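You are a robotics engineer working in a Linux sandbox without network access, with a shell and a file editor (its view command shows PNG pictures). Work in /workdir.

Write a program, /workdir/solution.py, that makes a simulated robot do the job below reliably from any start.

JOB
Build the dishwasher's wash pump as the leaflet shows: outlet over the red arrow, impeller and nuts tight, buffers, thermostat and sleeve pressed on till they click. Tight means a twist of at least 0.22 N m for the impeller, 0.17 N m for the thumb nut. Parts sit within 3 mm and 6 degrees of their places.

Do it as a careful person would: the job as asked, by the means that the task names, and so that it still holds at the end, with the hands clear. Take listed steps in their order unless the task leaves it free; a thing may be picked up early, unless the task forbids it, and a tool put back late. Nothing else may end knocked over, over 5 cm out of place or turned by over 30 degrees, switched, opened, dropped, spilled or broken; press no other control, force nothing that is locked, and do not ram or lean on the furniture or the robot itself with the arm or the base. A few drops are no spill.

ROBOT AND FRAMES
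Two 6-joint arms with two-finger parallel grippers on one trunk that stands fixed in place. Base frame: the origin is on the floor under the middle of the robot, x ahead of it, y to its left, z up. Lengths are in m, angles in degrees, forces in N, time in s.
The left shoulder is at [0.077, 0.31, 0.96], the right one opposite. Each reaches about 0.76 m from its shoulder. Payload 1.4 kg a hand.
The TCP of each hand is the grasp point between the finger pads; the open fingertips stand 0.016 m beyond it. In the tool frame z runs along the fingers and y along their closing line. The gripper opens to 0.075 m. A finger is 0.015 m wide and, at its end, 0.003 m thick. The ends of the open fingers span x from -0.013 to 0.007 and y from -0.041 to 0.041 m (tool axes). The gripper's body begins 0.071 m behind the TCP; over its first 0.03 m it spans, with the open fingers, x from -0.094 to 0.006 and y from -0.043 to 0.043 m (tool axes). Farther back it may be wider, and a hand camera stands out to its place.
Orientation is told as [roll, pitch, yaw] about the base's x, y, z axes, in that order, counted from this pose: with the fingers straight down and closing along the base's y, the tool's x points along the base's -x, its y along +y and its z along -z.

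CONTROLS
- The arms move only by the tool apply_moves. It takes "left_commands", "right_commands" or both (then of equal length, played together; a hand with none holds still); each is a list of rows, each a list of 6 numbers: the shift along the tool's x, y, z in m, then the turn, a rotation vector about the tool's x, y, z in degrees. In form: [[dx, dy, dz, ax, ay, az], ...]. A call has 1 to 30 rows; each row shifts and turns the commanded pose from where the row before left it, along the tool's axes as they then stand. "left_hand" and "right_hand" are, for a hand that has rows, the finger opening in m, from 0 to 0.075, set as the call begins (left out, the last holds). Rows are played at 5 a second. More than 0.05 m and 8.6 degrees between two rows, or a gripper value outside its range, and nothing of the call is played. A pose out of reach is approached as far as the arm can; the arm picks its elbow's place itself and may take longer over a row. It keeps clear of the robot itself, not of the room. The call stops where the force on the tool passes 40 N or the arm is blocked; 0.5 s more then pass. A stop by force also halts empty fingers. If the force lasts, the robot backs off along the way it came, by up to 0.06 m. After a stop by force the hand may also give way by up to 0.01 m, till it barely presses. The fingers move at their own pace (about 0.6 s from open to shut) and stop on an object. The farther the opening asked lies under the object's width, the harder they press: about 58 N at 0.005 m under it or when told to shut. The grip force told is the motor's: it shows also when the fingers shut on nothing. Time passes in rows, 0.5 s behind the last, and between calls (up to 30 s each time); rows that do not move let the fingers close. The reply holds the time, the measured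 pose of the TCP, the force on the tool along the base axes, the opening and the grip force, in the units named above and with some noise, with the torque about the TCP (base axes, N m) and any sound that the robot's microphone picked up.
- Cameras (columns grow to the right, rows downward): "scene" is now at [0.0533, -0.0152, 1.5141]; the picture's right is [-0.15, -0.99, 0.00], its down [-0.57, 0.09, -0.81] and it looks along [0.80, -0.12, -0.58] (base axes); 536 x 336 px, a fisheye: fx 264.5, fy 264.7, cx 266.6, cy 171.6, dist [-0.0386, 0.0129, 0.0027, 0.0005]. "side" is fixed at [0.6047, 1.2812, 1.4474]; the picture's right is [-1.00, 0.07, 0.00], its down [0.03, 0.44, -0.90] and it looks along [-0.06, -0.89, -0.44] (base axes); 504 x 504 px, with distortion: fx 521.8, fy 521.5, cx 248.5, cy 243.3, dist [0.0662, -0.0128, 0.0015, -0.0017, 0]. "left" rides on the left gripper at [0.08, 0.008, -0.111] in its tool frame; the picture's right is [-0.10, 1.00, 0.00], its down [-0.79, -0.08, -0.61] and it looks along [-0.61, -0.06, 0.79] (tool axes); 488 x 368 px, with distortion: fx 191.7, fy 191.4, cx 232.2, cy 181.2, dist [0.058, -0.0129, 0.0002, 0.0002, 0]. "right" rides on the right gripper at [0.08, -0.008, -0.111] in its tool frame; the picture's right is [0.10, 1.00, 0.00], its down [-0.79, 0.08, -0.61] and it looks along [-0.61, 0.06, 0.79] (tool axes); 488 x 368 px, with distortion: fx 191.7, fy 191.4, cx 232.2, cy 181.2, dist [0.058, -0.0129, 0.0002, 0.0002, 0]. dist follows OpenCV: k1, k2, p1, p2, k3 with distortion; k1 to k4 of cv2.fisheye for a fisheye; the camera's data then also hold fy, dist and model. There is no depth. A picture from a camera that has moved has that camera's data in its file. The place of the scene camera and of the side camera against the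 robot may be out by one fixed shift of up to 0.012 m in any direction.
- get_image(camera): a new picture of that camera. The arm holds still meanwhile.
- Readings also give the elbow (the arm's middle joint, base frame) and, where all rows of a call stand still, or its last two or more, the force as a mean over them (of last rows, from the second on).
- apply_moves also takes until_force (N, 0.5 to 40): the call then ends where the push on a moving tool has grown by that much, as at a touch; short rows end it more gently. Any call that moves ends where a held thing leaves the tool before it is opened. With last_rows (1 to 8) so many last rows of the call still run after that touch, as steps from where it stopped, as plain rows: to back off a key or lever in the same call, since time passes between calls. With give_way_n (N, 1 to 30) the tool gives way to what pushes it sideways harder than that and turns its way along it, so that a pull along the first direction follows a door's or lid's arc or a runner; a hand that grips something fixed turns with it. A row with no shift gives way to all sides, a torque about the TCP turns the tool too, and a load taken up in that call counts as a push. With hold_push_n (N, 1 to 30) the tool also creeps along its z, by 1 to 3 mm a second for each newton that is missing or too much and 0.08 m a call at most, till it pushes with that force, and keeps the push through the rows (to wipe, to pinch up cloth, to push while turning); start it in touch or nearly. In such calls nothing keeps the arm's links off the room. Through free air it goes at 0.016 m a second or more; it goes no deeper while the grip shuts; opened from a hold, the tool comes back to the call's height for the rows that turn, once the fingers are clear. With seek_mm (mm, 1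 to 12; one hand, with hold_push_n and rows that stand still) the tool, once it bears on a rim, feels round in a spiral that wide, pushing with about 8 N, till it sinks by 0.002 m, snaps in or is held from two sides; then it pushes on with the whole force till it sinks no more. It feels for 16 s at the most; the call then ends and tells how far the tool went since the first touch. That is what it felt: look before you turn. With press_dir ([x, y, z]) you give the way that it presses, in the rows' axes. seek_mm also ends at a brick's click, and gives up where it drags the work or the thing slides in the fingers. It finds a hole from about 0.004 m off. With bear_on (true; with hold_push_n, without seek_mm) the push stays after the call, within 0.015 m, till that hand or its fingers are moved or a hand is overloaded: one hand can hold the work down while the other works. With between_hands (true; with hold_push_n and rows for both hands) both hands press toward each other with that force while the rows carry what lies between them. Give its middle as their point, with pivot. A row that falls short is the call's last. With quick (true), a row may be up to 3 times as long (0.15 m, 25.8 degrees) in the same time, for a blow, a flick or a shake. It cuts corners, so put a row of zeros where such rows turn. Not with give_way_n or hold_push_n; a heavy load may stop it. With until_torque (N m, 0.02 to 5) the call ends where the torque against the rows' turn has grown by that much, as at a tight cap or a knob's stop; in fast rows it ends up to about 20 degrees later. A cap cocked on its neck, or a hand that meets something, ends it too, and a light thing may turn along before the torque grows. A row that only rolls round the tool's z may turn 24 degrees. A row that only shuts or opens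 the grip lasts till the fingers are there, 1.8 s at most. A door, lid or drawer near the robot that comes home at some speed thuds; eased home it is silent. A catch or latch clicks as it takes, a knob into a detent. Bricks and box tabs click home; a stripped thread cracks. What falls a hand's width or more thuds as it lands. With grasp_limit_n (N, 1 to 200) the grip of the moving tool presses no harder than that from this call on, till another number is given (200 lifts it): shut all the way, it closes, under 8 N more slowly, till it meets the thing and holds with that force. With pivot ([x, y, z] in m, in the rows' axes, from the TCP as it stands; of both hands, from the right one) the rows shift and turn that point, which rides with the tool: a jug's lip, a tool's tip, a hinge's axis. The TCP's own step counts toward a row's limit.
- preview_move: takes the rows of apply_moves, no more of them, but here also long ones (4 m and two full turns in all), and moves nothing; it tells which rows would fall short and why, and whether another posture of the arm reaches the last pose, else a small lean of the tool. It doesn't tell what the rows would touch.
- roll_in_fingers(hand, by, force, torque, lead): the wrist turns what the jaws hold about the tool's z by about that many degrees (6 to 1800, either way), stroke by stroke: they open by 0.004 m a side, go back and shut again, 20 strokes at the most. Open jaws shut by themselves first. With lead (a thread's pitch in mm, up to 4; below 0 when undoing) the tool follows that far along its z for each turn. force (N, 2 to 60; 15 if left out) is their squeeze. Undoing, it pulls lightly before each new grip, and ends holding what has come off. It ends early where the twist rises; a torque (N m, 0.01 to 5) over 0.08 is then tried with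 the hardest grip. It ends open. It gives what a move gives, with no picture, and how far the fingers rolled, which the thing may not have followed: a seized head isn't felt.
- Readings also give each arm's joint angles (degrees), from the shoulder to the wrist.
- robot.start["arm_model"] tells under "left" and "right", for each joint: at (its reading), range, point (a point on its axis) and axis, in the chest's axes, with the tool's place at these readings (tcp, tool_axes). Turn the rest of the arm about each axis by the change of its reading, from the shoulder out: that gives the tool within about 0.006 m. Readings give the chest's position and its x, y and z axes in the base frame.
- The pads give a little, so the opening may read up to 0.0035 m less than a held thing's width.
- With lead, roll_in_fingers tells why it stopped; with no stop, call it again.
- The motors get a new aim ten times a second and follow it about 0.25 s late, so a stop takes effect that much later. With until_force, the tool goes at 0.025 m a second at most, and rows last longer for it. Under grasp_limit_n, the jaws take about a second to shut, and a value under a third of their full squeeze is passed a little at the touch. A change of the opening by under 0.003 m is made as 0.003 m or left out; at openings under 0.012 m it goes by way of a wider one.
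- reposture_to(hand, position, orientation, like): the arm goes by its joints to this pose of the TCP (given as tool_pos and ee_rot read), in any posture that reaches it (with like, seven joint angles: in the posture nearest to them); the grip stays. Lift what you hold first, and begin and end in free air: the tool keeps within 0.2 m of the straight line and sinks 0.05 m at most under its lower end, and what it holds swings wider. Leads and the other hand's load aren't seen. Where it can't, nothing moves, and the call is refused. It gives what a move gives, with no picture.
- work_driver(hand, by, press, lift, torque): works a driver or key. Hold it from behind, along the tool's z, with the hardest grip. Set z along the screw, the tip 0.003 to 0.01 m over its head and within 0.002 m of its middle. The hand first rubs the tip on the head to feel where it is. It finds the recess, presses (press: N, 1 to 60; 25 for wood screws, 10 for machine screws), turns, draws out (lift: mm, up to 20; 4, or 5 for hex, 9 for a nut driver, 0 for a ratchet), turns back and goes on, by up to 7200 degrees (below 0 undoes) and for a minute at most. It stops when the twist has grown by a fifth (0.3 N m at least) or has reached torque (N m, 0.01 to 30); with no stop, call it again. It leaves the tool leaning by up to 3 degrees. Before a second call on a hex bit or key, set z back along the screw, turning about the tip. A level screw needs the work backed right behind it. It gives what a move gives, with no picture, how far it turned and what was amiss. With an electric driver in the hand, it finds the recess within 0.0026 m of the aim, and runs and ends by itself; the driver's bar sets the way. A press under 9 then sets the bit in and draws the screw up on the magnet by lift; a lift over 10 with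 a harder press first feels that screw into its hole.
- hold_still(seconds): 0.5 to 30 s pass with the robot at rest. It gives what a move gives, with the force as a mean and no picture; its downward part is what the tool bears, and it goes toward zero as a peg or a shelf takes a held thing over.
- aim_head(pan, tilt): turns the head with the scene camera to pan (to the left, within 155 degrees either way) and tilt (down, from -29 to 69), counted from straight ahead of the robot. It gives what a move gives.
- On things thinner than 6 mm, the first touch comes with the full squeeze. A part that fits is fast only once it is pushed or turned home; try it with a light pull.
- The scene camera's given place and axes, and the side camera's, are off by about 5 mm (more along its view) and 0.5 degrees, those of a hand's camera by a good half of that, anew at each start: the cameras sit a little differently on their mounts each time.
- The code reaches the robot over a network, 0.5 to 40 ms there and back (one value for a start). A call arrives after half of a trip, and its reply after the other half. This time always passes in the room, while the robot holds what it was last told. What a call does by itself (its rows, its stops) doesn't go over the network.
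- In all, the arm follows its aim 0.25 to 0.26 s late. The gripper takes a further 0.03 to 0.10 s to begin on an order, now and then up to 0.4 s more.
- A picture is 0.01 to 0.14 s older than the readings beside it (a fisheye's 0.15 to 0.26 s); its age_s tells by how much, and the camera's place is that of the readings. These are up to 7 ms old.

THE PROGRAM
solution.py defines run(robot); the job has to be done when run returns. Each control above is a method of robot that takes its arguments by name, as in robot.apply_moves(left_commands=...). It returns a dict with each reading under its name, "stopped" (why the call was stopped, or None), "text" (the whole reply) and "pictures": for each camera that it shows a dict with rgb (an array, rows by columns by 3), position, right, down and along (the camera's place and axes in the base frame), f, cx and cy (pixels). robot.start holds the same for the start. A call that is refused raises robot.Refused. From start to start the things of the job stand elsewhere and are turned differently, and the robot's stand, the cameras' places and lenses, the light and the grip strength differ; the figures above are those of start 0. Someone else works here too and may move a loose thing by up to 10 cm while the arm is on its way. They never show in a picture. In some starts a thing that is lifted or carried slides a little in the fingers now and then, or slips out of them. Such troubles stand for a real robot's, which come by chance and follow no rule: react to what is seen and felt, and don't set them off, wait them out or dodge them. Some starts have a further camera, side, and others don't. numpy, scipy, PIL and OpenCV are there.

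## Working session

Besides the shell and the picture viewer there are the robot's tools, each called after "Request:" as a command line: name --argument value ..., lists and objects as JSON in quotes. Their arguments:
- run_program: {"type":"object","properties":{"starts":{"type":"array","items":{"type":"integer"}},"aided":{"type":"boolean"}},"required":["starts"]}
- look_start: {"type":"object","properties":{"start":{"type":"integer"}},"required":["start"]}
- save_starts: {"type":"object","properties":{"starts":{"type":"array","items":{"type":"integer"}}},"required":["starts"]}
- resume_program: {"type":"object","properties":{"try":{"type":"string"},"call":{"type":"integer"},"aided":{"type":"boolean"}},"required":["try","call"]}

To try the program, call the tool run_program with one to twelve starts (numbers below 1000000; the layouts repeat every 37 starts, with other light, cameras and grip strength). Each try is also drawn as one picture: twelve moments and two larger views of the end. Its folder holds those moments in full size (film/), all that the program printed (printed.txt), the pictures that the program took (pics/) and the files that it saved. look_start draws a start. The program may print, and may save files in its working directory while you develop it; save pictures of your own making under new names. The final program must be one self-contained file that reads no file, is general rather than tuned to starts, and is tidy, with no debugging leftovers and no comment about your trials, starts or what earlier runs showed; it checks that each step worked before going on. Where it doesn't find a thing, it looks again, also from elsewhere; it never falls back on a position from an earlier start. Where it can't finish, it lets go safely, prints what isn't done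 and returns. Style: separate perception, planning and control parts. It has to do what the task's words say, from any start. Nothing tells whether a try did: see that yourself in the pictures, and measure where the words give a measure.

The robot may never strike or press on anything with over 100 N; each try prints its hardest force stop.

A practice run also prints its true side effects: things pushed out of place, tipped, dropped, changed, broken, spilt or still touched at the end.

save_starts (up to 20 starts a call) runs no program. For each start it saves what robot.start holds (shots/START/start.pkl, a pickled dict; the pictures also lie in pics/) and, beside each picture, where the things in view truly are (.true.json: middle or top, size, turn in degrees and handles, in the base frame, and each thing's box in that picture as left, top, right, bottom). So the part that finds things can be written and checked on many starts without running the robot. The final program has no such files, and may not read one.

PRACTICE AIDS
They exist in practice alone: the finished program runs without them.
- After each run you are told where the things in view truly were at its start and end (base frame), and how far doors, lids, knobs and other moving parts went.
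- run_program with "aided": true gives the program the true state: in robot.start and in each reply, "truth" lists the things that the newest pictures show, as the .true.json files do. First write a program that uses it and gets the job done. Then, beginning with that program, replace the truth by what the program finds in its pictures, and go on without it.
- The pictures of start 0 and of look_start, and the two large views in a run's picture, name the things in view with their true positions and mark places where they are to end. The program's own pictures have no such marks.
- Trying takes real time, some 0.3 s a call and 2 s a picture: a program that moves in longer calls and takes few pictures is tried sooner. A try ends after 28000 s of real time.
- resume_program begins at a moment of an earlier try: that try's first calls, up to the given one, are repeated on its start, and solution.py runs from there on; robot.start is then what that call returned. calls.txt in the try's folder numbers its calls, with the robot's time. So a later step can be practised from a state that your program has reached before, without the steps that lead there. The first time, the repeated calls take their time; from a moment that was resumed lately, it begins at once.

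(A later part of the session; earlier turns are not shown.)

```bash
cd /workdir; cat src/c_world.py src/d_vision.py
```

```text
# =============================================================================================
# Perception: one Kalman filter holds the arms' errors and the poses of all things
# =============================================================================================

def spread(across, up, tilt, turn):
    """Standard deviations of a pose, from mm and degrees."""
    return np.array([across, across, up, tilt * DEG, tilt * DEG, turn * DEG])


SLIDE = np.array([.7, .05, .7, .1 * DEG, 2 * DEG, .1 * DEG])  # of a thing between the fingers


class Node:
    """A frame whose pose within its parent is estimated; a thing, if it has a shape."""

    def __init__(self, world, name, parent, local, deviation, shape=None):
        self.name, self.parent, self.local, self.shape = name, parent, local, shape
        self.slots = world.reserve(deviation)
        self.misses = 0  # pictures in a row that should have shown the thing and did not
        self.votes = 0.  # evidence for each of the turns in which the thing looks nearly alike

    def locate(self, state, known):
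        """The pose in the room, and how its twist depends on the state."""
        if self not in known:
            above, slope = (self.parent.locate(state, known) if self.parent
                            else (pose(), np.zeros((6, len(state)))))
            here, slope = above @ self.corrected(state), slope.copy()
            slope[:, self.slots] += twist_at(-here[:3, 3]) @ np.kron(np.eye(2), above[:3, :3])
            known[self] = here, slope
        return known[self]

    def corrected(self, state):
        error = state[self.slots]
        return pose(self.local[:3, 3] + error[:3], rotation(error[3:]) @ self.local[:3, :3])


class Hand:
    """The true tool frame: the joint readings plus offsets, sag, backlash and a wandering rest."""

    SLACK = np.array([.12, .08, .08, .15, .15, .15]) * DEG

    def __init__(self, world, side, trunk):
        self.side, self.parent = side, None
        self.mounting = Node(world, 'shoulder', trunk, pose(shoulder(side)), spread(2, 2, .4, .1))
        self.offset = world.reserve(np.array([1, 1, 1.2, 2.5, 2.5, 2.5]) * DEG)
        self.sag = world.reserve(np.array([.001, .05, .06, .3, .3, .1]) * DEG,
                                 np.array([0, .07, .07, .4, .4, .2]) * DEG)
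        self.backlash = world.reserve(np.array([.08, .04, .04, .08, .08, .08]) * DEG,
                                      np.array([-.15, -.02, 0, -.05, -.1, -.1]) * DEG)
        self.slack = world.reserve(self.SLACK)
        self.q, self.sense, self.load = np.zeros(6), np.zeros(6), np.zeros(6)
        self.opening = self.width = FULL_OPENING  # now, and when it last took hold
        self.fingers = Node(world, 'fingers', self, pose(), np.zeros(6), finger_outline(side))

    def bend(self, state, q):
        """True joint angles less the readings."""
        return (state[self.offset] + state[self.sag] * (gravity_torques(self.side, q) + self.load)
                + state[self.backlash] * self.sense + state[self.slack])

    def base(self, state, known):
        above, slope = self.mounting.locate(state, known)
        return above @ pose(-shoulder(self.side)), slope

    def locate(self, state, known):
        if self not in known:
            base, slope = self.base(state, known)
            tool, places, axes = chain(self.side, self.q + self.bend(state, self.q))
            axes, slope = axes @ base[:3, :3].T, slope.copy()
            joints = np.vstack([np.cross(transform(base, places), axes).T, axes.T])
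            torques = gravity_torques(self.side, self.q) + self.load
            for slots, factor in ((self.offset, 1), (self.sag, torques),
                                  (self.backlash, self.sense), (self.slack, 1)):
                slope[:, slots] += joints * factor
            known[self] = base @ tool, slope
        return known[self]


class World:
    """What is known about the robot and the things, with its uncertainty."""

    def __init__(self, start):
        self.state, self.covariance, self.known = np.zeros(0), np.zeros((0, 0)), {}
        self.trunk = Node(self, 'trunk', None, pose(Z * 960), spread(1, 4, .7, 1.5))
        self.floor = Node(self, 'floor', self.trunk, pose(-Z * 960), spread(0, 0, 0, 0))
        self.hands = {side: Hand(self, side, self.floor) for side in SIGN}
        self.cameras = {'scene': Node(self, 'scene', self.floor, pose(), spread(8, 8, .7, .7))}
        for side, hand in self.hands.items():
            mount = inverse(reported_tool(start, side)) @ reported_camera(start['pictures'][side])
            self.cameras[side] = Node(self, side, hand, mount, spread(2.4, 2.6, .25, .25))
        self.bench = Node(self, 'bench', None, pose(), np.zeros(6))
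        self.things = []
        self.trays, self.motor = [self.add(name) for name in TRAYS], self.add('motor')
        self.parts = [self.add(name) for name in PARTS]

    def reserve(self, deviation, mean=0.):
        first, count = len(self.state), len(deviation)
        self.state = np.r_[self.state, np.zeros(count) + mean]
        self.covariance = np.pad(self.covariance, (0, count))
        self.covariance[first:, first:] = np.diag(np.square(deviation))
        self.known = {}
        return slice(first, first + count)

    def pose(self, node):
        return node.locate(self.state, self.known)[0]

    def place(self, node):
        return self.pose(node)[:3, 3]

    def relative(self, node, base):
        return inverse(self.pose(base)) @ self.pose(node)

    def doubt(self, node, base):
        """Standard deviation (mm) of a node's place relative to another, in the worst direction."""
        slope = node.locate(self.state, self.known)[1] - base.locate(self.state, self.known)[1]
        slope = twist_at(self.place(node))[:3] @ slope
        return np.sqrt(np.linalg.eigvalsh(slope @ self.covariance @ slope.T)[-1])

    def family(self, node):
        """A node with all that rides on it."""
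        return [node] + [member for thing in self.things if thing.parent is node
                         for member in self.family(thing)]

    def found(self):
        return [thing for thing in self.things if thing.parent is not None]

    def lay(self, thing, there, deviation):
        """Takes a thing to lie on the bench at this pose in the room."""
        self.put(thing, self.bench, inverse(self.pose(self.bench)) @ there, deviation)

    def snapshot(self):
        return (self.state.copy(), self.covariance.copy(),
                [(thing, thing.parent, thing.local) for thing in self.things])

    def restore(self, snapshot):
        self.state, self.covariance, self.known = snapshot[0].copy(), snapshot[1].copy(), {}
        for thing, parent, local in snapshot[2]:
            thing.parent, thing.local = parent, local

    def correct(self, state, covariance):
        self.state, self.covariance, self.known = state, (covariance + covariance.T) / 2, {}
        for thing in self.things:
            thing.local = thing.corrected(state)
            state[thing.slots] = 0

    def put(self, node, parent, local, deviation):
        """Forgets what was known of a node's pose and gives it this one."""
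        node.parent, node.local, node.shape, self.known = parent, local, SHAPES.get(node.name), {}
        self.state[node.slots] = 0
        self.covariance[node.slots] = self.covariance[:, node.slots] = 0
        self.loosen(node, deviation)

    def loosen(self, node, deviation, spin=0.):
        """Adds to the doubt about a node's pose; `spin` is a turn about its own axis."""
        twist = np.r_[0, 0, 0, spin * node.local[:3, 2] * bool(node.shape and node.shape.folds)]
        self.covariance[node.slots, node.slots] += np.diag(np.square(deviation)) + np.outer(twist, twist)

    def attach(self, node, parent):
        """From now on the node rides with another parent."""
        here, slope = node.locate(self.state, self.known)
        above, parent_slope = parent.locate(self.state, self.known)
        change = np.eye(len(self.state))
        change[node.slots] = (np.kron(np.eye(2), above[:3, :3].T) @ twist_at(here[:3, 3])
                              @ (slope - parent_slope))
        node.parent, node.local, node.shape = parent, inverse(above) @ here, SHAPES[node.name]
        self.state[node.slots] = 0
        self.correct(self.state, change @ self.covariance @ change.T)

    def measure(self, rows, misses, deviation):
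        """Kalman update with linear measurements: rows @ change of state = misses."""
        shared = self.covariance @ rows.T
        gain = shared @ np.linalg.inv(rows @ shared + np.diag(np.square(deviation)))
        self.correct(self.state + gain @ misses, self.covariance - gain @ shared.T)

    def constrain(self, node, base, goal, axes, deviation):
        """Uses contact: in the chosen axes of the base, the node has the goal's pose."""
        above = self.pose(base)
        slope = node.locate(self.state, self.known)[1] - base.locate(self.state, self.known)[1]
        slope = np.kron(np.eye(2), above[:3, :3].T) @ twist_at(self.place(node)) @ slope
        self.measure(slope[axes], difference(goal, self.relative(node, base))[axes], deviation)

    def joints_moved(self, side, q, sense, opening):
        """Takes new joint readings; the farther an arm moves, the less its slack is known."""
        hand = self.hands[side]
        step = np.maximum(abs(q - hand.q) - .15 * DEG, 0)
        kept = np.exp(-step.sum() / .5 - .05 * (step > 0) - .15 * abs(sense - hand.sense))
        hand.q, hand.sense, hand.opening, self.known = q, sense, opening, {}
        self.state[hand.slack] *= kept
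        self.covariance[hand.slack] *= kept[:, None]
        self.covariance[:, hand.slack] *= kept
        self.covariance[hand.slack, hand.slack] += np.diag((1 - kept ** 2) * Hand.SLACK ** 2)

    def arm_frame(self, side):
        return self.hands[side].base(self.state, self.known)[0]

    def joints_for(self, side, tool, near=None):
        """The readings at which a hand truly has this pose, and the margin to the arm's limits."""
        local = inverse(self.arm_frame(side)) @ tool
        q, margin = solve_joints(side, local)
        q = q - self.hands[side].bend(self.state, q if near is None else near)
        return q, min(margin + 3, solve_joints(side, forward(side, q))[1])

    def tool_at(self, side, q):
        return self.arm_frame(side) @ forward(side, q + self.hands[side].bend(self.state, q))

    def add(self, name):
        """A thing that has not been found yet."""
        self.things.append(Node(self, name, None, pose(), np.zeros(6), SHAPES[name]))
        return self.things[-1]

    def tray_margin(self, points):
        """How far points lie inside the outline of the nearest tray."""
        inside = [TRAY_HALF - abs(transform(inverse(self.pose(tray)), points)[..., :2])
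                  for tray in self.trays]
        return np.min(inside, axis=-1).max(axis=0)

    def support_height(self, points):
        return TABLE_HEIGHT + TRAY_FLOOR * (self.tray_margin(points) > 0)


# =============================================================================================
# Perception: fitting the models to pictures
# =============================================================================================

EDGE_SPACING = 2.5  # pixels between sample points
EDGE_CONTRAST = 9.  # colour step per pixel at which an edge counts half
DIRECTIONS = 8
SEEN = .42  # least quality of a fit that is believed
GONE = .27  # merit under which a thing that should show is taken to be elsewhere
Samples = namedtuple('Samples', 'thing points tangents plainness')


def tone(rgb):
    """Brightness, redness and blueness, as logarithms."""
    return np.log(rgb + 12) @ np.float32([[1 / 3, 1, 0], [1 / 3, -1, -1], [1 / 3, 0, 1]])


class View:
    """A picture with its lens, prepared for edge search."""

    def __init__(self, picture, camera):
        self.camera, self.rgb = camera, picture['rgb'].astype(np.float32)
        self.focal = np.array([picture['f'], picture.get('fy', picture['f'])])
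        self.centre = np.array([picture['cx'], picture['cy']])
        self.fisheye = picture.get('model') == 'fisheye'
        self.lens = picture.get('dist', np.zeros(5))
        self.size = np.array(self.rgb.shape[1::-1])
        self.tones, self.responses = tone(self.rgb), {}
        brightness = cv2.GaussianBlur(self.rgb.mean(axis=2), (0, 0), 1.5)
        self.contrast = EDGE_CONTRAST * (.35 + brightness / 170) / self.softness()

    def softness(self, extra=1.5):
        """Width of the picture's edges in pixels, from how little a further blur flattens them."""
        grey = self.rgb.mean(axis=2)
        sharp, soft = (np.hypot(cv2.Sobel(image, -1, 1, 0), cv2.Sobel(image, -1, 0, 1))
                       for image in (grey, cv2.GaussianBlur(grey, (0, 0), extra)))
        crests = (soft > np.percentile(soft, 93)) & (sharp >= cv2.blur(sharp, (3, 3)) * 1.04)
        ratio = np.clip(np.median(soft[crests] / sharp[crests]), .4, .85)
        return extra * ratio / np.sqrt(1 - ratio ** 2)

    def project(self, points):
        """Pixels of points given in the camera's frame."""
        x, y, z = np.moveaxis(points, -1, 0)
        k = self.lens
        if self.fisheye:
            r = np.hypot(x, y) + 1e-9
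            angle = np.arctan2(r, z)
            scale = angle * np.polyval([k[3], k[2], k[1], k[0], 1], angle ** 2) / r
            return np.stack([x * scale, y * scale], -1) * self.focal + self.centre
        a, b = x / np.maximum(z, 1), y / np.maximum(z, 1)
        r2 = np.minimum(a * a + b * b, 4)
        scale = np.polyval([k[4], k[1], k[0], 1], r2) + 2 * k[2] * b + 2 * k[3] * a
        plane = np.stack([a * scale + k[3] * r2, b * scale + k[2] * r2], -1)
        return plane * self.focal + self.centre

    def contains(self, pixels, border=4):
        return np.all((pixels > border) & (pixels < self.size - 1 - border), axis=-1)

    def read(self, image, pixels, blend=cv2.INTER_LINEAR):
        return cv2.remap(image, pixels.astype(np.float32), None, blend,
                         borderMode=cv2.BORDER_REPLICATE)

    def likeness(self, patch):
        """How well each pixel agrees with a patch's colour, from 0 to 1."""
        if patch not in self.responses:
            wanted = tone(np.float32(patch.colour))
            grain = 1 / np.mean(patch.colour)
            leeway = np.float32([patch.gloss, .045 + grain, .065 + grain]) + np.float32([0, .2, .22]) * abs(wanted)
            miss = np.sum(np.square((self.tones - wanted) / leeway), axis=-1)
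            self.responses[patch] = 1 / (1 + np.square(miss / 6))
        return self.responses[patch]

    def response(self, blur):
        """How much each pixel looks like an edge, for each direction of its normal."""
        if blur not in self.responses and blur:
            kernel = np.ones((int(blur) * 2 - 1,) * 2, np.uint8)
            self.responses[blur] = np.array([
                cv2.GaussianBlur(cv2.dilate(layer, kernel), (0, 0), blur * .6)
                for layer in self.response(0)])
        elif blur not in self.responses:
            du, dv = (cv2.Sobel(self.rgb, cv2.CV_32F, a, 1 - a) / 8 for a in (1, 0))
            angles = np.arange(DIRECTIONS) * np.pi / DIRECTIONS
            steps = np.array([norm(du * np.float32(np.cos(a)) + dv * np.float32(np.sin(a)))
                              for a in angles])
            steps = np.maximum(steps - np.roll(steps, DIRECTIONS // 2, axis=0), 0)
            around = cv2.GaussianBlur(steps.max(axis=0), (0, 0), 2.5)
            self.responses[0] = steps / (steps + (self.contrast + around) * .6)
        return self.responses[blur]

    def edge_score(self, pixels, normals, blur):
        """Summed edge response for each of several placings of the same sample points."""
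        layer = np.round(bearing(normals.T).T / np.pi * DIRECTIONS).astype(int) % DIRECTIONS
        pixels = np.clip(pixels, 0, self.size - 1) + layer[..., None] * (0, self.size[1])
        return self.read(self.response(blur).reshape(-1, self.size[0]), pixels).sum(axis=1)

    def nearest_edges(self, pixels, normals, width):
        """Distance along each normal to the likeliest edge, and how far to trust it."""
        reach = int(2 * width + 1) + .5
        steps = np.arange(-reach, reach + .1, .5)
        across = pixels[:, None] + steps[:, None] * normals[:, None]
        along = (normals[:, ::-1] * (1, -1))[:, None]
        profile = sum(self.read(self.rgb, across + s * along, cv2.INTER_CUBIC) for s in (-1, 0, 1))
        slope = norm(profile[:, 2:] - profile[:, :-2]) / 3
        before, here, after, steps = slope[:, :-2], slope[:, 1:-1], slope[:, 2:], steps[2:-2]
        contrast = self.read(self.contrast, pixels[None])[0]
        merit = ((here >= before) & (here > after)) * here / (here + 2 * contrast[:, None])
        merit = merit * np.exp(-.5 * (steps / width) ** 2)
        best = np.arange(len(pixels)), merit.argmax(axis=1)
        a, b, c = before[best], here[best], after[best]
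        offsets = steps[best[1]] + .5 * np.clip(.5 * (a - c) / (a - 2 * b + c - 1e-9), -1, 1)
        strength = (merit[best] > 0) * b ** 2 / (b ** 2 + contrast ** 2)
        return offsets, strength / (1 + (offsets / (.8 * width)) ** 2) ** 2


class Fitter:
    """Moves the world's estimate till the models' edges lie on those of one picture."""

    def __init__(self, world, view):
        self.world, self.view = world, view
        self.random = np.random.default_rng(0)

    def hidden(self, points, eye, ignore=None):
        """Which of the points (in the room) are behind a thing or a gripper?"""
        world = self.world
        result = np.zeros(len(points), bool)
        centre = points.mean(axis=0)
        sight, extent = centre - eye, norm(points - centre).max()
        for thing in world.found():
            if thing is not ignore:
                local = inverse(world.pose(thing))
                middle = transform(world.pose(thing), thing.shape.middle) - eye
                miss = norm(middle - sight * np.clip(middle @ sight / (sight @ sight), 0, 1))
                if miss < extent + np.hypot(thing.shape.radius, thing.shape.height / 2):
                    result |= thing.shape.hides(transform(local, points), transform(local, eye))
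        for hand in world.hands.values():
            tool = inverse(world.pose(hand))
            own = self.view.camera.parent is hand
            for hull, shift in gripper_pieces(hand.opening, with_camera=not own):
                local = shift @ tool
                result |= hull.hides(transform(local, points), transform(local, eye), .8)
        return result

    def sample(self, things):
        """The edge points of these things that should be in the picture."""
        world, view = self.world, self.view
        eye, found = world.place(view.camera), []
        for thing in things:
            here = world.pose(thing)
            own_eye = transform(inverse(here), eye)
            points, tangents = thing.shape.edges(own_eye, EDGE_SPACING / view.focal[0])
            seen = transform(world.relative(thing, view.camera), points)
            keep = view.contains(view.project(seen)) & (seen[:, 2] > .45 * norm(seen))
            if keep.any() and thing.name != 'fingers':
                keep[keep] = ~self.hidden(transform(here, points[keep]), eye)
            if keep.sum() >= 8:
                points, tangents, plainness = points[keep], tangents[keep], np.ones(keep.sum())
                if thing.name in DULL:
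                    plainness[~thing.shape.on_outline(points, tangents, own_eye)] = DULL[thing.name]
                found.append(Samples(thing, points, tangents, plainness))
        return found

    def linearise(self, samples, state):
        """Pixels and normals of the samples, and their change with each thing's own twist."""
        known, result = {}, []
        camera, camera_slope = self.view.camera.locate(state, known)
        for thing, points, tangents, _ in samples:
            here, slope = thing.locate(state, known)
            points = transform(here, points)
            centre = points.mean(axis=0)
            seen = transform(inverse(camera), points)
            pixels, *shifted = self.view.project(seen + np.r_[[0 * X], camera[:3, :3] * .1][:, None])
            flow = np.stack(shifted, -1) * 10 - pixels[..., None] * 10
            along = np.einsum('nij,nj->ni', flow, tangents @ here[:3, :3].T)
            normals = along[:, ::-1] * (-1, 1) / (norm(along)[:, None] + 1e-9)
            flow = np.concatenate([flow, np.cross((points - centre)[:, None], flow)], axis=2)
            result.append((pixels, normals, flow, twist_at(centre) @ (slope - camera_slope),
                           self.model_error(points - centre, centre - camera[:3, 3])))
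        return result

    def model_error(self, offsets, sight):
        """Covariance of the twist by which even a perfect fit of a thing may be off."""
        pixel = norm(sight) / self.view.focal[0]
        size, direction = np.sqrt(np.mean(norm(offsets) ** 2)), sight / norm(sight)
        depth = (.08 + .08 * pixel) / size * norm(sight)
        error = np.diag(np.repeat([(.05 + .1 * pixel) ** 2, ((.1 + .15 * pixel) / size) ** 2], 3))
        error[:3, :3] += np.outer(direction, direction) * depth ** 2
        return error

    def search(self, samples):
        """The likeliest state within the uncertainty, found without gradients."""
        world, view = self.world, self.view
        pixels, normals, flows, slopes, _ = zip(*self.linearise(samples, world.state))
        slope = np.vstack(slopes)
        shared = world.covariance @ slope.T
        values, vectors = np.linalg.eigh(slope @ shared)
        values, vectors = values[values > 1e-12], vectors[:, values > 1e-12]
        root = vectors * np.sqrt(values)
        flow = np.concatenate([f @ root[6 * k:6 * k + 6] for k, f in enumerate(flows)])
        every = max(1, len(flow) // 250)
        pixels, normals = np.concatenate(pixels)[::every], np.concatenate(normals)[::every]
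        flow = flow[::every].reshape(2 * len(pixels), -1)
        _, sizes, modes = np.linalg.svd(flow, full_matrices=False)
        sizes = sizes / np.sqrt(len(pixels))
        if sizes[0] < .6:
            return world.state
        modes, sizes = modes[sizes > .3][:8], sizes[sizes > .3][:8]
        flow = (flow @ modes.T).T.astype(np.float32)

        def best_of(tries, blur, count):
            moved = pixels + (tries.astype(np.float32) @ flow).reshape(len(tries), -1, 2)
            score = view.edge_score(moved, normals, blur) * every - .5 * norm(tries) ** 2
            return tries[np.argsort(-score)[:count]]

        blur = next((b for b in (1, 2, 3) if np.prod(np.maximum(2.5 * sizes / b, 1)) < 3000), 5)
        count = int(np.clip(np.prod(np.maximum(3 * sizes / blur, 1)), 60, 5000))
        tries = self.random.normal(size=(count, len(sizes))) * np.minimum(sizes / blur, 1.25)
        tries = best_of(np.r_[tries, 0 * tries[:1]], blur, 16)
        for blur, step in [(b, b) for b in (5, 3, 3, 2, 2, 1, 1) if b <= blur] + [(0, .6), (0, .35)]:
            noise = self.random.normal(size=(len(tries), 20, len(sizes)))
            noise[:, 0] = 0
            near = tries[:, None] + noise * np.minimum(.7 * step / sizes, .7)
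            tries = best_of(near.reshape(-1, len(sizes)), blur, 12)
        return world.state + shared @ (vectors / np.sqrt(values)) @ (tries[0] @ modes)

    def fit(self, things):
        """Updates the world; returns the quality (0 to 1) of each thing that is in view."""
        world = self.world
        samples = self.sample(things)
        if not samples:
            return {}
        prior, state = world.state, self.search(samples)
        if state is not prior:
            world.state, world.known = state, {}
            samples = self.sample(things) or samples
            world.state, world.known = prior, {}
        for width in (1.6, 1.3, 1.1, 1., 1.):
            size = 6 * len(samples)
            information, pull, slopes, quality = np.zeros((size, size)), np.zeros(size), [], {}
            for k, (pixels, normals, flow, slope, error) in enumerate(self.linearise(samples, state)):
                offsets, weights = self.view.nearest_edges(pixels, normals, width)
                quality[samples[k].thing] = mean = np.average(weights, weights=samples[k].plainness)
                weights *= np.clip((mean - SEEN) / .12 + .7, 0, 1) / .4 ** 2
                rows = np.einsum('ni,nij->nj', normals, flow)
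                block, own = rows.T @ (rows * weights[:, None]), slice(6 * k, 6 * k + 6)
                damping = np.linalg.inv(np.eye(6) + block @ error)
                information[own, own] = damping @ block
                pull[own] = damping @ rows.T @ (weights * offsets)
                slopes.append(slope)
            slope = np.vstack(slopes)
            shared = world.covariance @ slope.T
            gain = shared @ np.linalg.inv(np.eye(size) + information @ slope @ shared)
            state = prior + gain @ (pull + information @ slope @ (state - prior))
        world.correct(state, world.covariance - gain @ information @ shared.T)
        return quality
```

```bash
cd /workdir; cat src/e_find.py
```

```text
def find_bench(world, view, cell=6.):
    """Places the bench, and the trays on it, by the two green patches that the head sees."""
    xs, ys = np.arange(0, 1000, cell), np.arange(-900, 900, cell)
    grid = np.stack(np.meshgrid(xs, ys, TABLE_HEIGHT + TRAY_FLOOR, indexing='ij'), -1)[:, :, 0]
    pixels = view.project(transform(inverse(world.pose(view.camera)), grid))
    red, green, blue = np.moveaxis(view.read(view.rgb, pixels), -1, 0)
    greenness = (green - np.maximum(red, blue)) / (green + 10)
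    greenness = np.clip((greenness - .02) / .07, 0, 1) * view.contains(pixels)
    patch = np.stack(np.meshgrid(np.arange(-45, 46), np.arange(-85, 86), 0, indexing='ij'), -1)
    best, found = .2, None
    for turn in np.arange(-20, 21, 2) * DEG:
        points = patch[:, :, 0] @ rotation(Z * turn) * cell
        trays = sum(np.all(abs(points - middle)[..., :2] < TRAY_HALF, axis=-1)
                    for middle in TRAYS.values())
        score = cv2.filter2D(greenness.astype(np.float32), -1, (trays * 2. - 1) / trays.sum(),
                             borderType=cv2.BORDER_CONSTANT)
        i, j = np.unravel_index(score.argmax(), score.shape)
        if score[i, j] > best:
            best, found = score[i, j], pose((xs[i], ys[j], TABLE_HEIGHT), rotation(Z * turn))
    if found is not None:
        world.put(world.bench, None, found, spread(12, 0, 0, 1.5))
        for tray in world.trays:
            world.put(tray, world.bench, pose(TRAYS[tray.name]), spread(4, .05, .02, .5))
        Fitter(world, view).fit(world.trays)
    return found is not None


def resting_ways(name):
    """Groups of poses in which a part may rest over a spot; those of a group differ by a turn."""
    shape = SHAPES[name]
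    if name == 'thermostat':
        lying = pose(Z * shape.radius, rotation(Y * 90 * DEG)) @ pose(-Z * PAINT[name][0].height)
        return [[turned(Z * a * DEG) @ lying for a in range(0, 360, 20)], [pose(Z)]]
    if name == 'gasket':
        return [[pose(Z * GASKET_RAILS)], [pose()]]
    return [[turned(Z * a * DEG) for a in range(0, 360 // shape.folds if shape.folds else 1, 12)]]


class Finder(Fitter):
    """Finds things in one picture, and judges whether they are where they are believed to be."""

    RANGE = 480.

    def pixels_of(self, points):
        return self.view.project(transform(inverse(self.world.pose(self.view.camera)), points))

    def colour_match(self, thing):
        """How well the picture has the thing's colours where they should show."""
        world, view, matches = self.world, self.view, []
        for patch in PAINT.get(thing.name, ()):
            points = transform(world.pose(thing), ring(patch.radius, patch.height))
            pixels = self.pixels_of(points)
            shown = view.contains(pixels) & ~self.hidden(points, world.place(view.camera), thing)
            if shown.sum() > 2:
                matches.append(view.read(view.likeness(patch), pixels[shown][None]).mean())
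        return np.mean(matches) if matches else 1.

    def share_in_view(self, thing):
        world = self.world
        cloud = thing.shape.cloud[::len(thing.shape.cloud) // 60 + 1]
        points, eye = transform(world.pose(thing), cloud), world.place(self.view.camera)
        seen = transform(inverse(world.pose(self.view.camera)), points)
        return np.mean(self.view.contains(self.view.project(seen)) & (seen[:, 2] > .45 * norm(seen))
                       & (norm(seen) < self.RANGE) & ~self.hidden(points, eye, thing))

    def merit(self, thing):
        """Fits a thing with all that rides on it; how believable the result is, from 0 to 1."""
        quality = self.fit(self.world.family(thing)).get(thing, 0)
        return quality * (.4 + .6 * self.colour_match(thing))

    def best_fit(self, thing, guesses, deviation):
        """Tries poses in the room for a thing; the best merit with its pose. Changes nothing."""
        world, before, results = self.world, self.world.snapshot(), [(0, None)]
        for guess in guesses:
            world.lay(thing, guess, deviation)
            merit = self.merit(thing) * min(1, self.share_in_view(thing) + .35)
            results.append((merit, world.pose(thing)))
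            world.restore(before)
        return max(results, key=lambda result: result[0])

    def free_spots(self, cell=2.5):
        """Places on the bench and the trays that are in the picture and near enough."""
        world = self.world
        grid = np.stack(np.meshgrid(np.arange(TABLE_FRONT, LEAFLET_FOOT, cell),
                                    np.arange(-TABLE_SIDE, TABLE_SIDE, cell), 0), -1).reshape(-1, 3)
        spots = transform(world.pose(world.bench), grid)
        seen = transform(inverse(world.pose(self.view.camera)), spots)
        spots = spots[(norm(seen) < self.RANGE) & (seen[:, 2] > .45 * norm(seen))]
        spots = spots[self.view.contains(self.pixels_of(spots))]
        for thing in world.found():
            if thing.name in PAINT and thing.parent is world.bench:
                spots = spots[norm((spots - world.place(thing))[:, :2]) > .8 * thing.shape.radius]
        spots[:, 2] = world.support_height(spots)
        return spots

    def likely_spots(self, name, rest, spots, count):
        """The spots where a part's colour and the edge of its rim show best."""
        view, patch = self.view, PAINT[name][0]
        likeness = cv2.dilate(view.likeness(patch), np.ones((2, 2), np.uint8))
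        points = spots[:, None] + transform(rest, ring(patch.radius, patch.height))
        colour = np.zeros(0)
        for batch in np.array_split(points, len(points) // 30000 + 1):
            colour = np.r_[colour, view.read(likeness, self.pixels_of(batch)).mean(axis=1)]
        chosen = np.argsort(-colour)[:20000]
        chosen = chosen[colour[chosen] > .35]
        spots, score = spots[chosen], colour[chosen]
        if len(spots) and tilt_of(rest) < .1:
            tube = min(SHAPES[name].tubes, key=lambda t: abs(t.top - patch.height)
                       + 9 * (not t.inner <= patch.radius <= t.outer))
            rim = self.pixels_of(spots[:, None] + transform(rest, ring(tube.outer, tube.top, 24)))
            along = np.roll(rim, 1, axis=1) - np.roll(rim, -1, axis=1)
            score = score * view.edge_score(rim, along[..., ::-1] * (1, -1), 1) / 24
        best = []
        while len(best) < count and len(spots) and score.max() > .17:
            best.append(spots[score.argmax()])
            apart = norm(spots - best[-1]) > 12
            spots, score = spots[apart], score[apart]
        return best

    def likely_turns(self, thing, poses):
        """Of poses that differ by a turn, the few that agree best with the picture."""
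        world, before, scores = self.world, self.world.snapshot(), []
        for guess in poses if len(poses) > 2 else ():
            world.lay(thing, guess, np.zeros(6))
            lines = self.linearise(self.sample([thing]), world.state)
            scores.append(self.colour_match(thing) * sum(
                self.view.edge_score(pixels[None], normals, 2)[0] / len(pixels)
                for pixels, normals, *_ in lines))
        world.restore(before)
        return [poses[k] for k in np.argsort(scores)[-2 - len(poses) // 8:]] or poses

    def on_rim(self, thing, place):
        """Could a part at this place be lying partly on a tray's rim?"""
        return abs(self.world.tray_margin(place) - 1.5) < thing.shape.radius + 1.5

    def candidates(self, thing, spots):
        for poses in resting_ways(thing.name):
            for spot in self.likely_spots(thing.name, poses[0], spots, 2 + 2 * PARTS.count(thing.name)):
                guesses = self.likely_turns(thing, [pose(spot) @ rest for rest in poses])
                deviation = spread(3, .3, .3, 8 * (len(poses) > 1))
                merit, there = self.best_fit(thing, guesses, deviation)
                if thing.shape.radius < 25 and self.on_rim(thing, spot):
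                    tilted, other = self.best_fit(thing, [raised(g, 3) for g in guesses],
                                                  deviation + spread(1, 3, 15, 0))
                    if tilted > merit + .05:
                        merit, there, deviation = tilted - .05, other, deviation + spread(1, 3, 10, 0)
                if merit > SEEN:
                    yield merit, thing.name, there, deviation

    def find(self, things):
        """Looks for these lost parts; each place goes to the kind that explains it best."""
        world, spots = self.world, self.free_spots()
        kinds = {thing.name: thing for thing in things}
        found = [c for thing in kinds.values() if len(spots) for c in self.candidates(thing, spots)]
        for merit, name, there, deviation in sorted(found, key=lambda c: -c[0]):
            thing = next((t for t in things if t.name == name and t.parent is None), None)
            if thing and not self.overlaps(SHAPES[name], there):
                before = world.snapshot()
                world.lay(thing, there, deviation)
                if self.merit(thing) * min(1, self.share_in_view(thing) + .35) < SEEN:
                    world.restore(before)
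                else:
                    thing.votes = 0.
                    self.check_turn(thing)

    def outlet_score(self, housing):
        """How well the edges of the socket and the outlet show, which tell the lugs apart."""
        for samples in self.sample([housing]):
            pixels, normals, *_ = self.linearise([samples], self.world.state)[0]
            points, along = samples.points, transform(inverse(OUTLET), samples.points)
            telling = (((norm(points[:, :2] - SOCKET) < 8) & (points[:, 2] > 47))
                       | ((norm(along[:, :2]) < 14) & (along[:, 2] > 47)))
            return np.sum(self.view.nearest_edges(pixels, normals, 1.2)[1][telling] - .3) / 20
        return 0.

    def check_turn(self, thing, closely=True):
        """Weighs the turns in which a thing has nearly the same outline, and takes the likeliest."""
        world, local, before = self.world, thing.local, self.world.snapshot()
        if thing.name == 'housing':
            turns, score = [turned(Z * k * 120 * DEG) for k in range(3)], self.outlet_score
        elif thing.name == 'thermostat' and tilt_of(local) > 60 * DEG and closely:
            body = pose(Z * PAINT[thing.name][0].height)
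            turns, score = [pose(), body @ turned(local[2, :3] * np.pi) @ inverse(body)], self.merit
        else:
            return
        scores = []
        for turn in turns:
            thing.local, world.known = local @ turn, {}
            world.loosen(thing, spread(1, 0, 0, 3))
            scores.append(score(thing))
            world.restore(before)
        nearness = min(200 / norm(world.relative(thing, self.view.camera)[:3, 3]), 1.3) ** 2
        votes = .85 * thing.votes + nearness * (np.array(scores) - np.mean(scores))
        if closely or votes.argmax(): note('turns', thing.name, np.array(scores), votes)
        thing.votes, thing.local = np.roll(votes, -votes.argmax()), local @ turns[votes.argmax()]
        world.known = {}

    def find_motor(self):
        """Looks for the motor all over the mat."""
        world = self.world
        guesses = [world.pose(world.bench) @ pose((x, y, 0))
                   for x in range(-150, 91, 30) for y in range(-90, 91, 30)]
        self.RANGE = np.inf
        merit, there = self.best_fit(world.motor, guesses, spread(12, .05, .02, 5))
        note('motor', merit)
        if merit > SEEN:
            world.lay(world.motor, there, spread(5, .05, .02, 2))
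            self.fit(world.family(world.motor))
        return merit > SEEN

    def overlaps(self, shape, there):
        world, middle = self.world, transform(there, shape.middle)
        local = transform(inverse(world.pose(world.motor)), middle)
        return (world.motor.parent is not None and np.all(abs(local[:2]) < BASE_HALF)) or any(
            norm((transform(world.pose(other), other.shape.middle) - middle)[:2])
            < .8 * (min(shape.radius, 46) + min(other.shape.radius, 46))
            for other in world.parts if other.parent is world.bench)

    def refit(self, thing, merit):
        """Lets a thing that may have been nudged or have slipped settle anew, if that fits better."""
        world, before = self.world, self.world.snapshot()
        if thing.parent is world.bench:
            world.loosen(thing, spread(7, .2, .1, 3 if thing.shape.radius > 40 else 12))
        elif isinstance(thing.parent, Hand):
            world.loosen(thing, SLIDE * 4, 5 * DEG)
        else:
            world.loosen(thing, spread(1.5, 3, 4, 1))
        better = self.merit(thing)
        if better > max(merit + .08, SEEN):
            note('refit', thing.name, merit, better, difference(thing.local, dict((t, l) for t, _, l in before[2])[thing]) / np.repeat([1, DEG], 3))
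            return better
        world.restore(before)
        return merit

    def update(self, wanted=()):
        """Fits all things in view and looks for the parts that are not where they were.
        Returns the merit of each thing that shows well enough to be judged."""
        world, camera = self.world, self.view.camera
        hand = camera.parent
        if isinstance(hand, Hand) and hand.opening > FULL_OPENING - .5:
            self.fit([hand.fingers])
        shown = [sample.thing for sample in self.sample(world.found())]
        doubts = {thing: world.doubt(thing, camera) for thing in shown}
        resting = [thing for thing in shown if not isinstance(thing.parent, Hand)]
        surest = min((doubts[thing] for thing in resting), default=0)
        anchors = [thing for thing in resting if doubts[thing] < 1.5 * surest + .7]
        quality = self.fit(anchors)
        for thing in sorted(set(shown) - set(anchors), key=doubts.get):
            quality.update(self.fit([thing]))
        merits = {}
        for thing in quality:
            if self.share_in_view(thing) > (.3 if thing in wanted else .7):
                merits[thing] = quality[thing] * (.4 + .6 * self.colour_match(thing))
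                if thing in wanted or merits[thing] < SEEN and thing.parent is world.bench:
                    merits[thing] = self.refit(thing, merits[thing])
                if thing.parent is world.bench or thing in wanted and not isinstance(thing.parent, Hand):
                    self.check_turn(thing, thing in wanted)
        for thing in world.parts:
            if thing.parent is world.bench and thing in merits:
                thing.misses = thing.misses + 1 if merits[thing] < GONE else 0
                if thing.misses > (thing not in wanted):
                    note('lost', thing.name, merits[thing])
                    thing.parent, thing.misses = None, 0
                    self.find([thing])
        return merits
```

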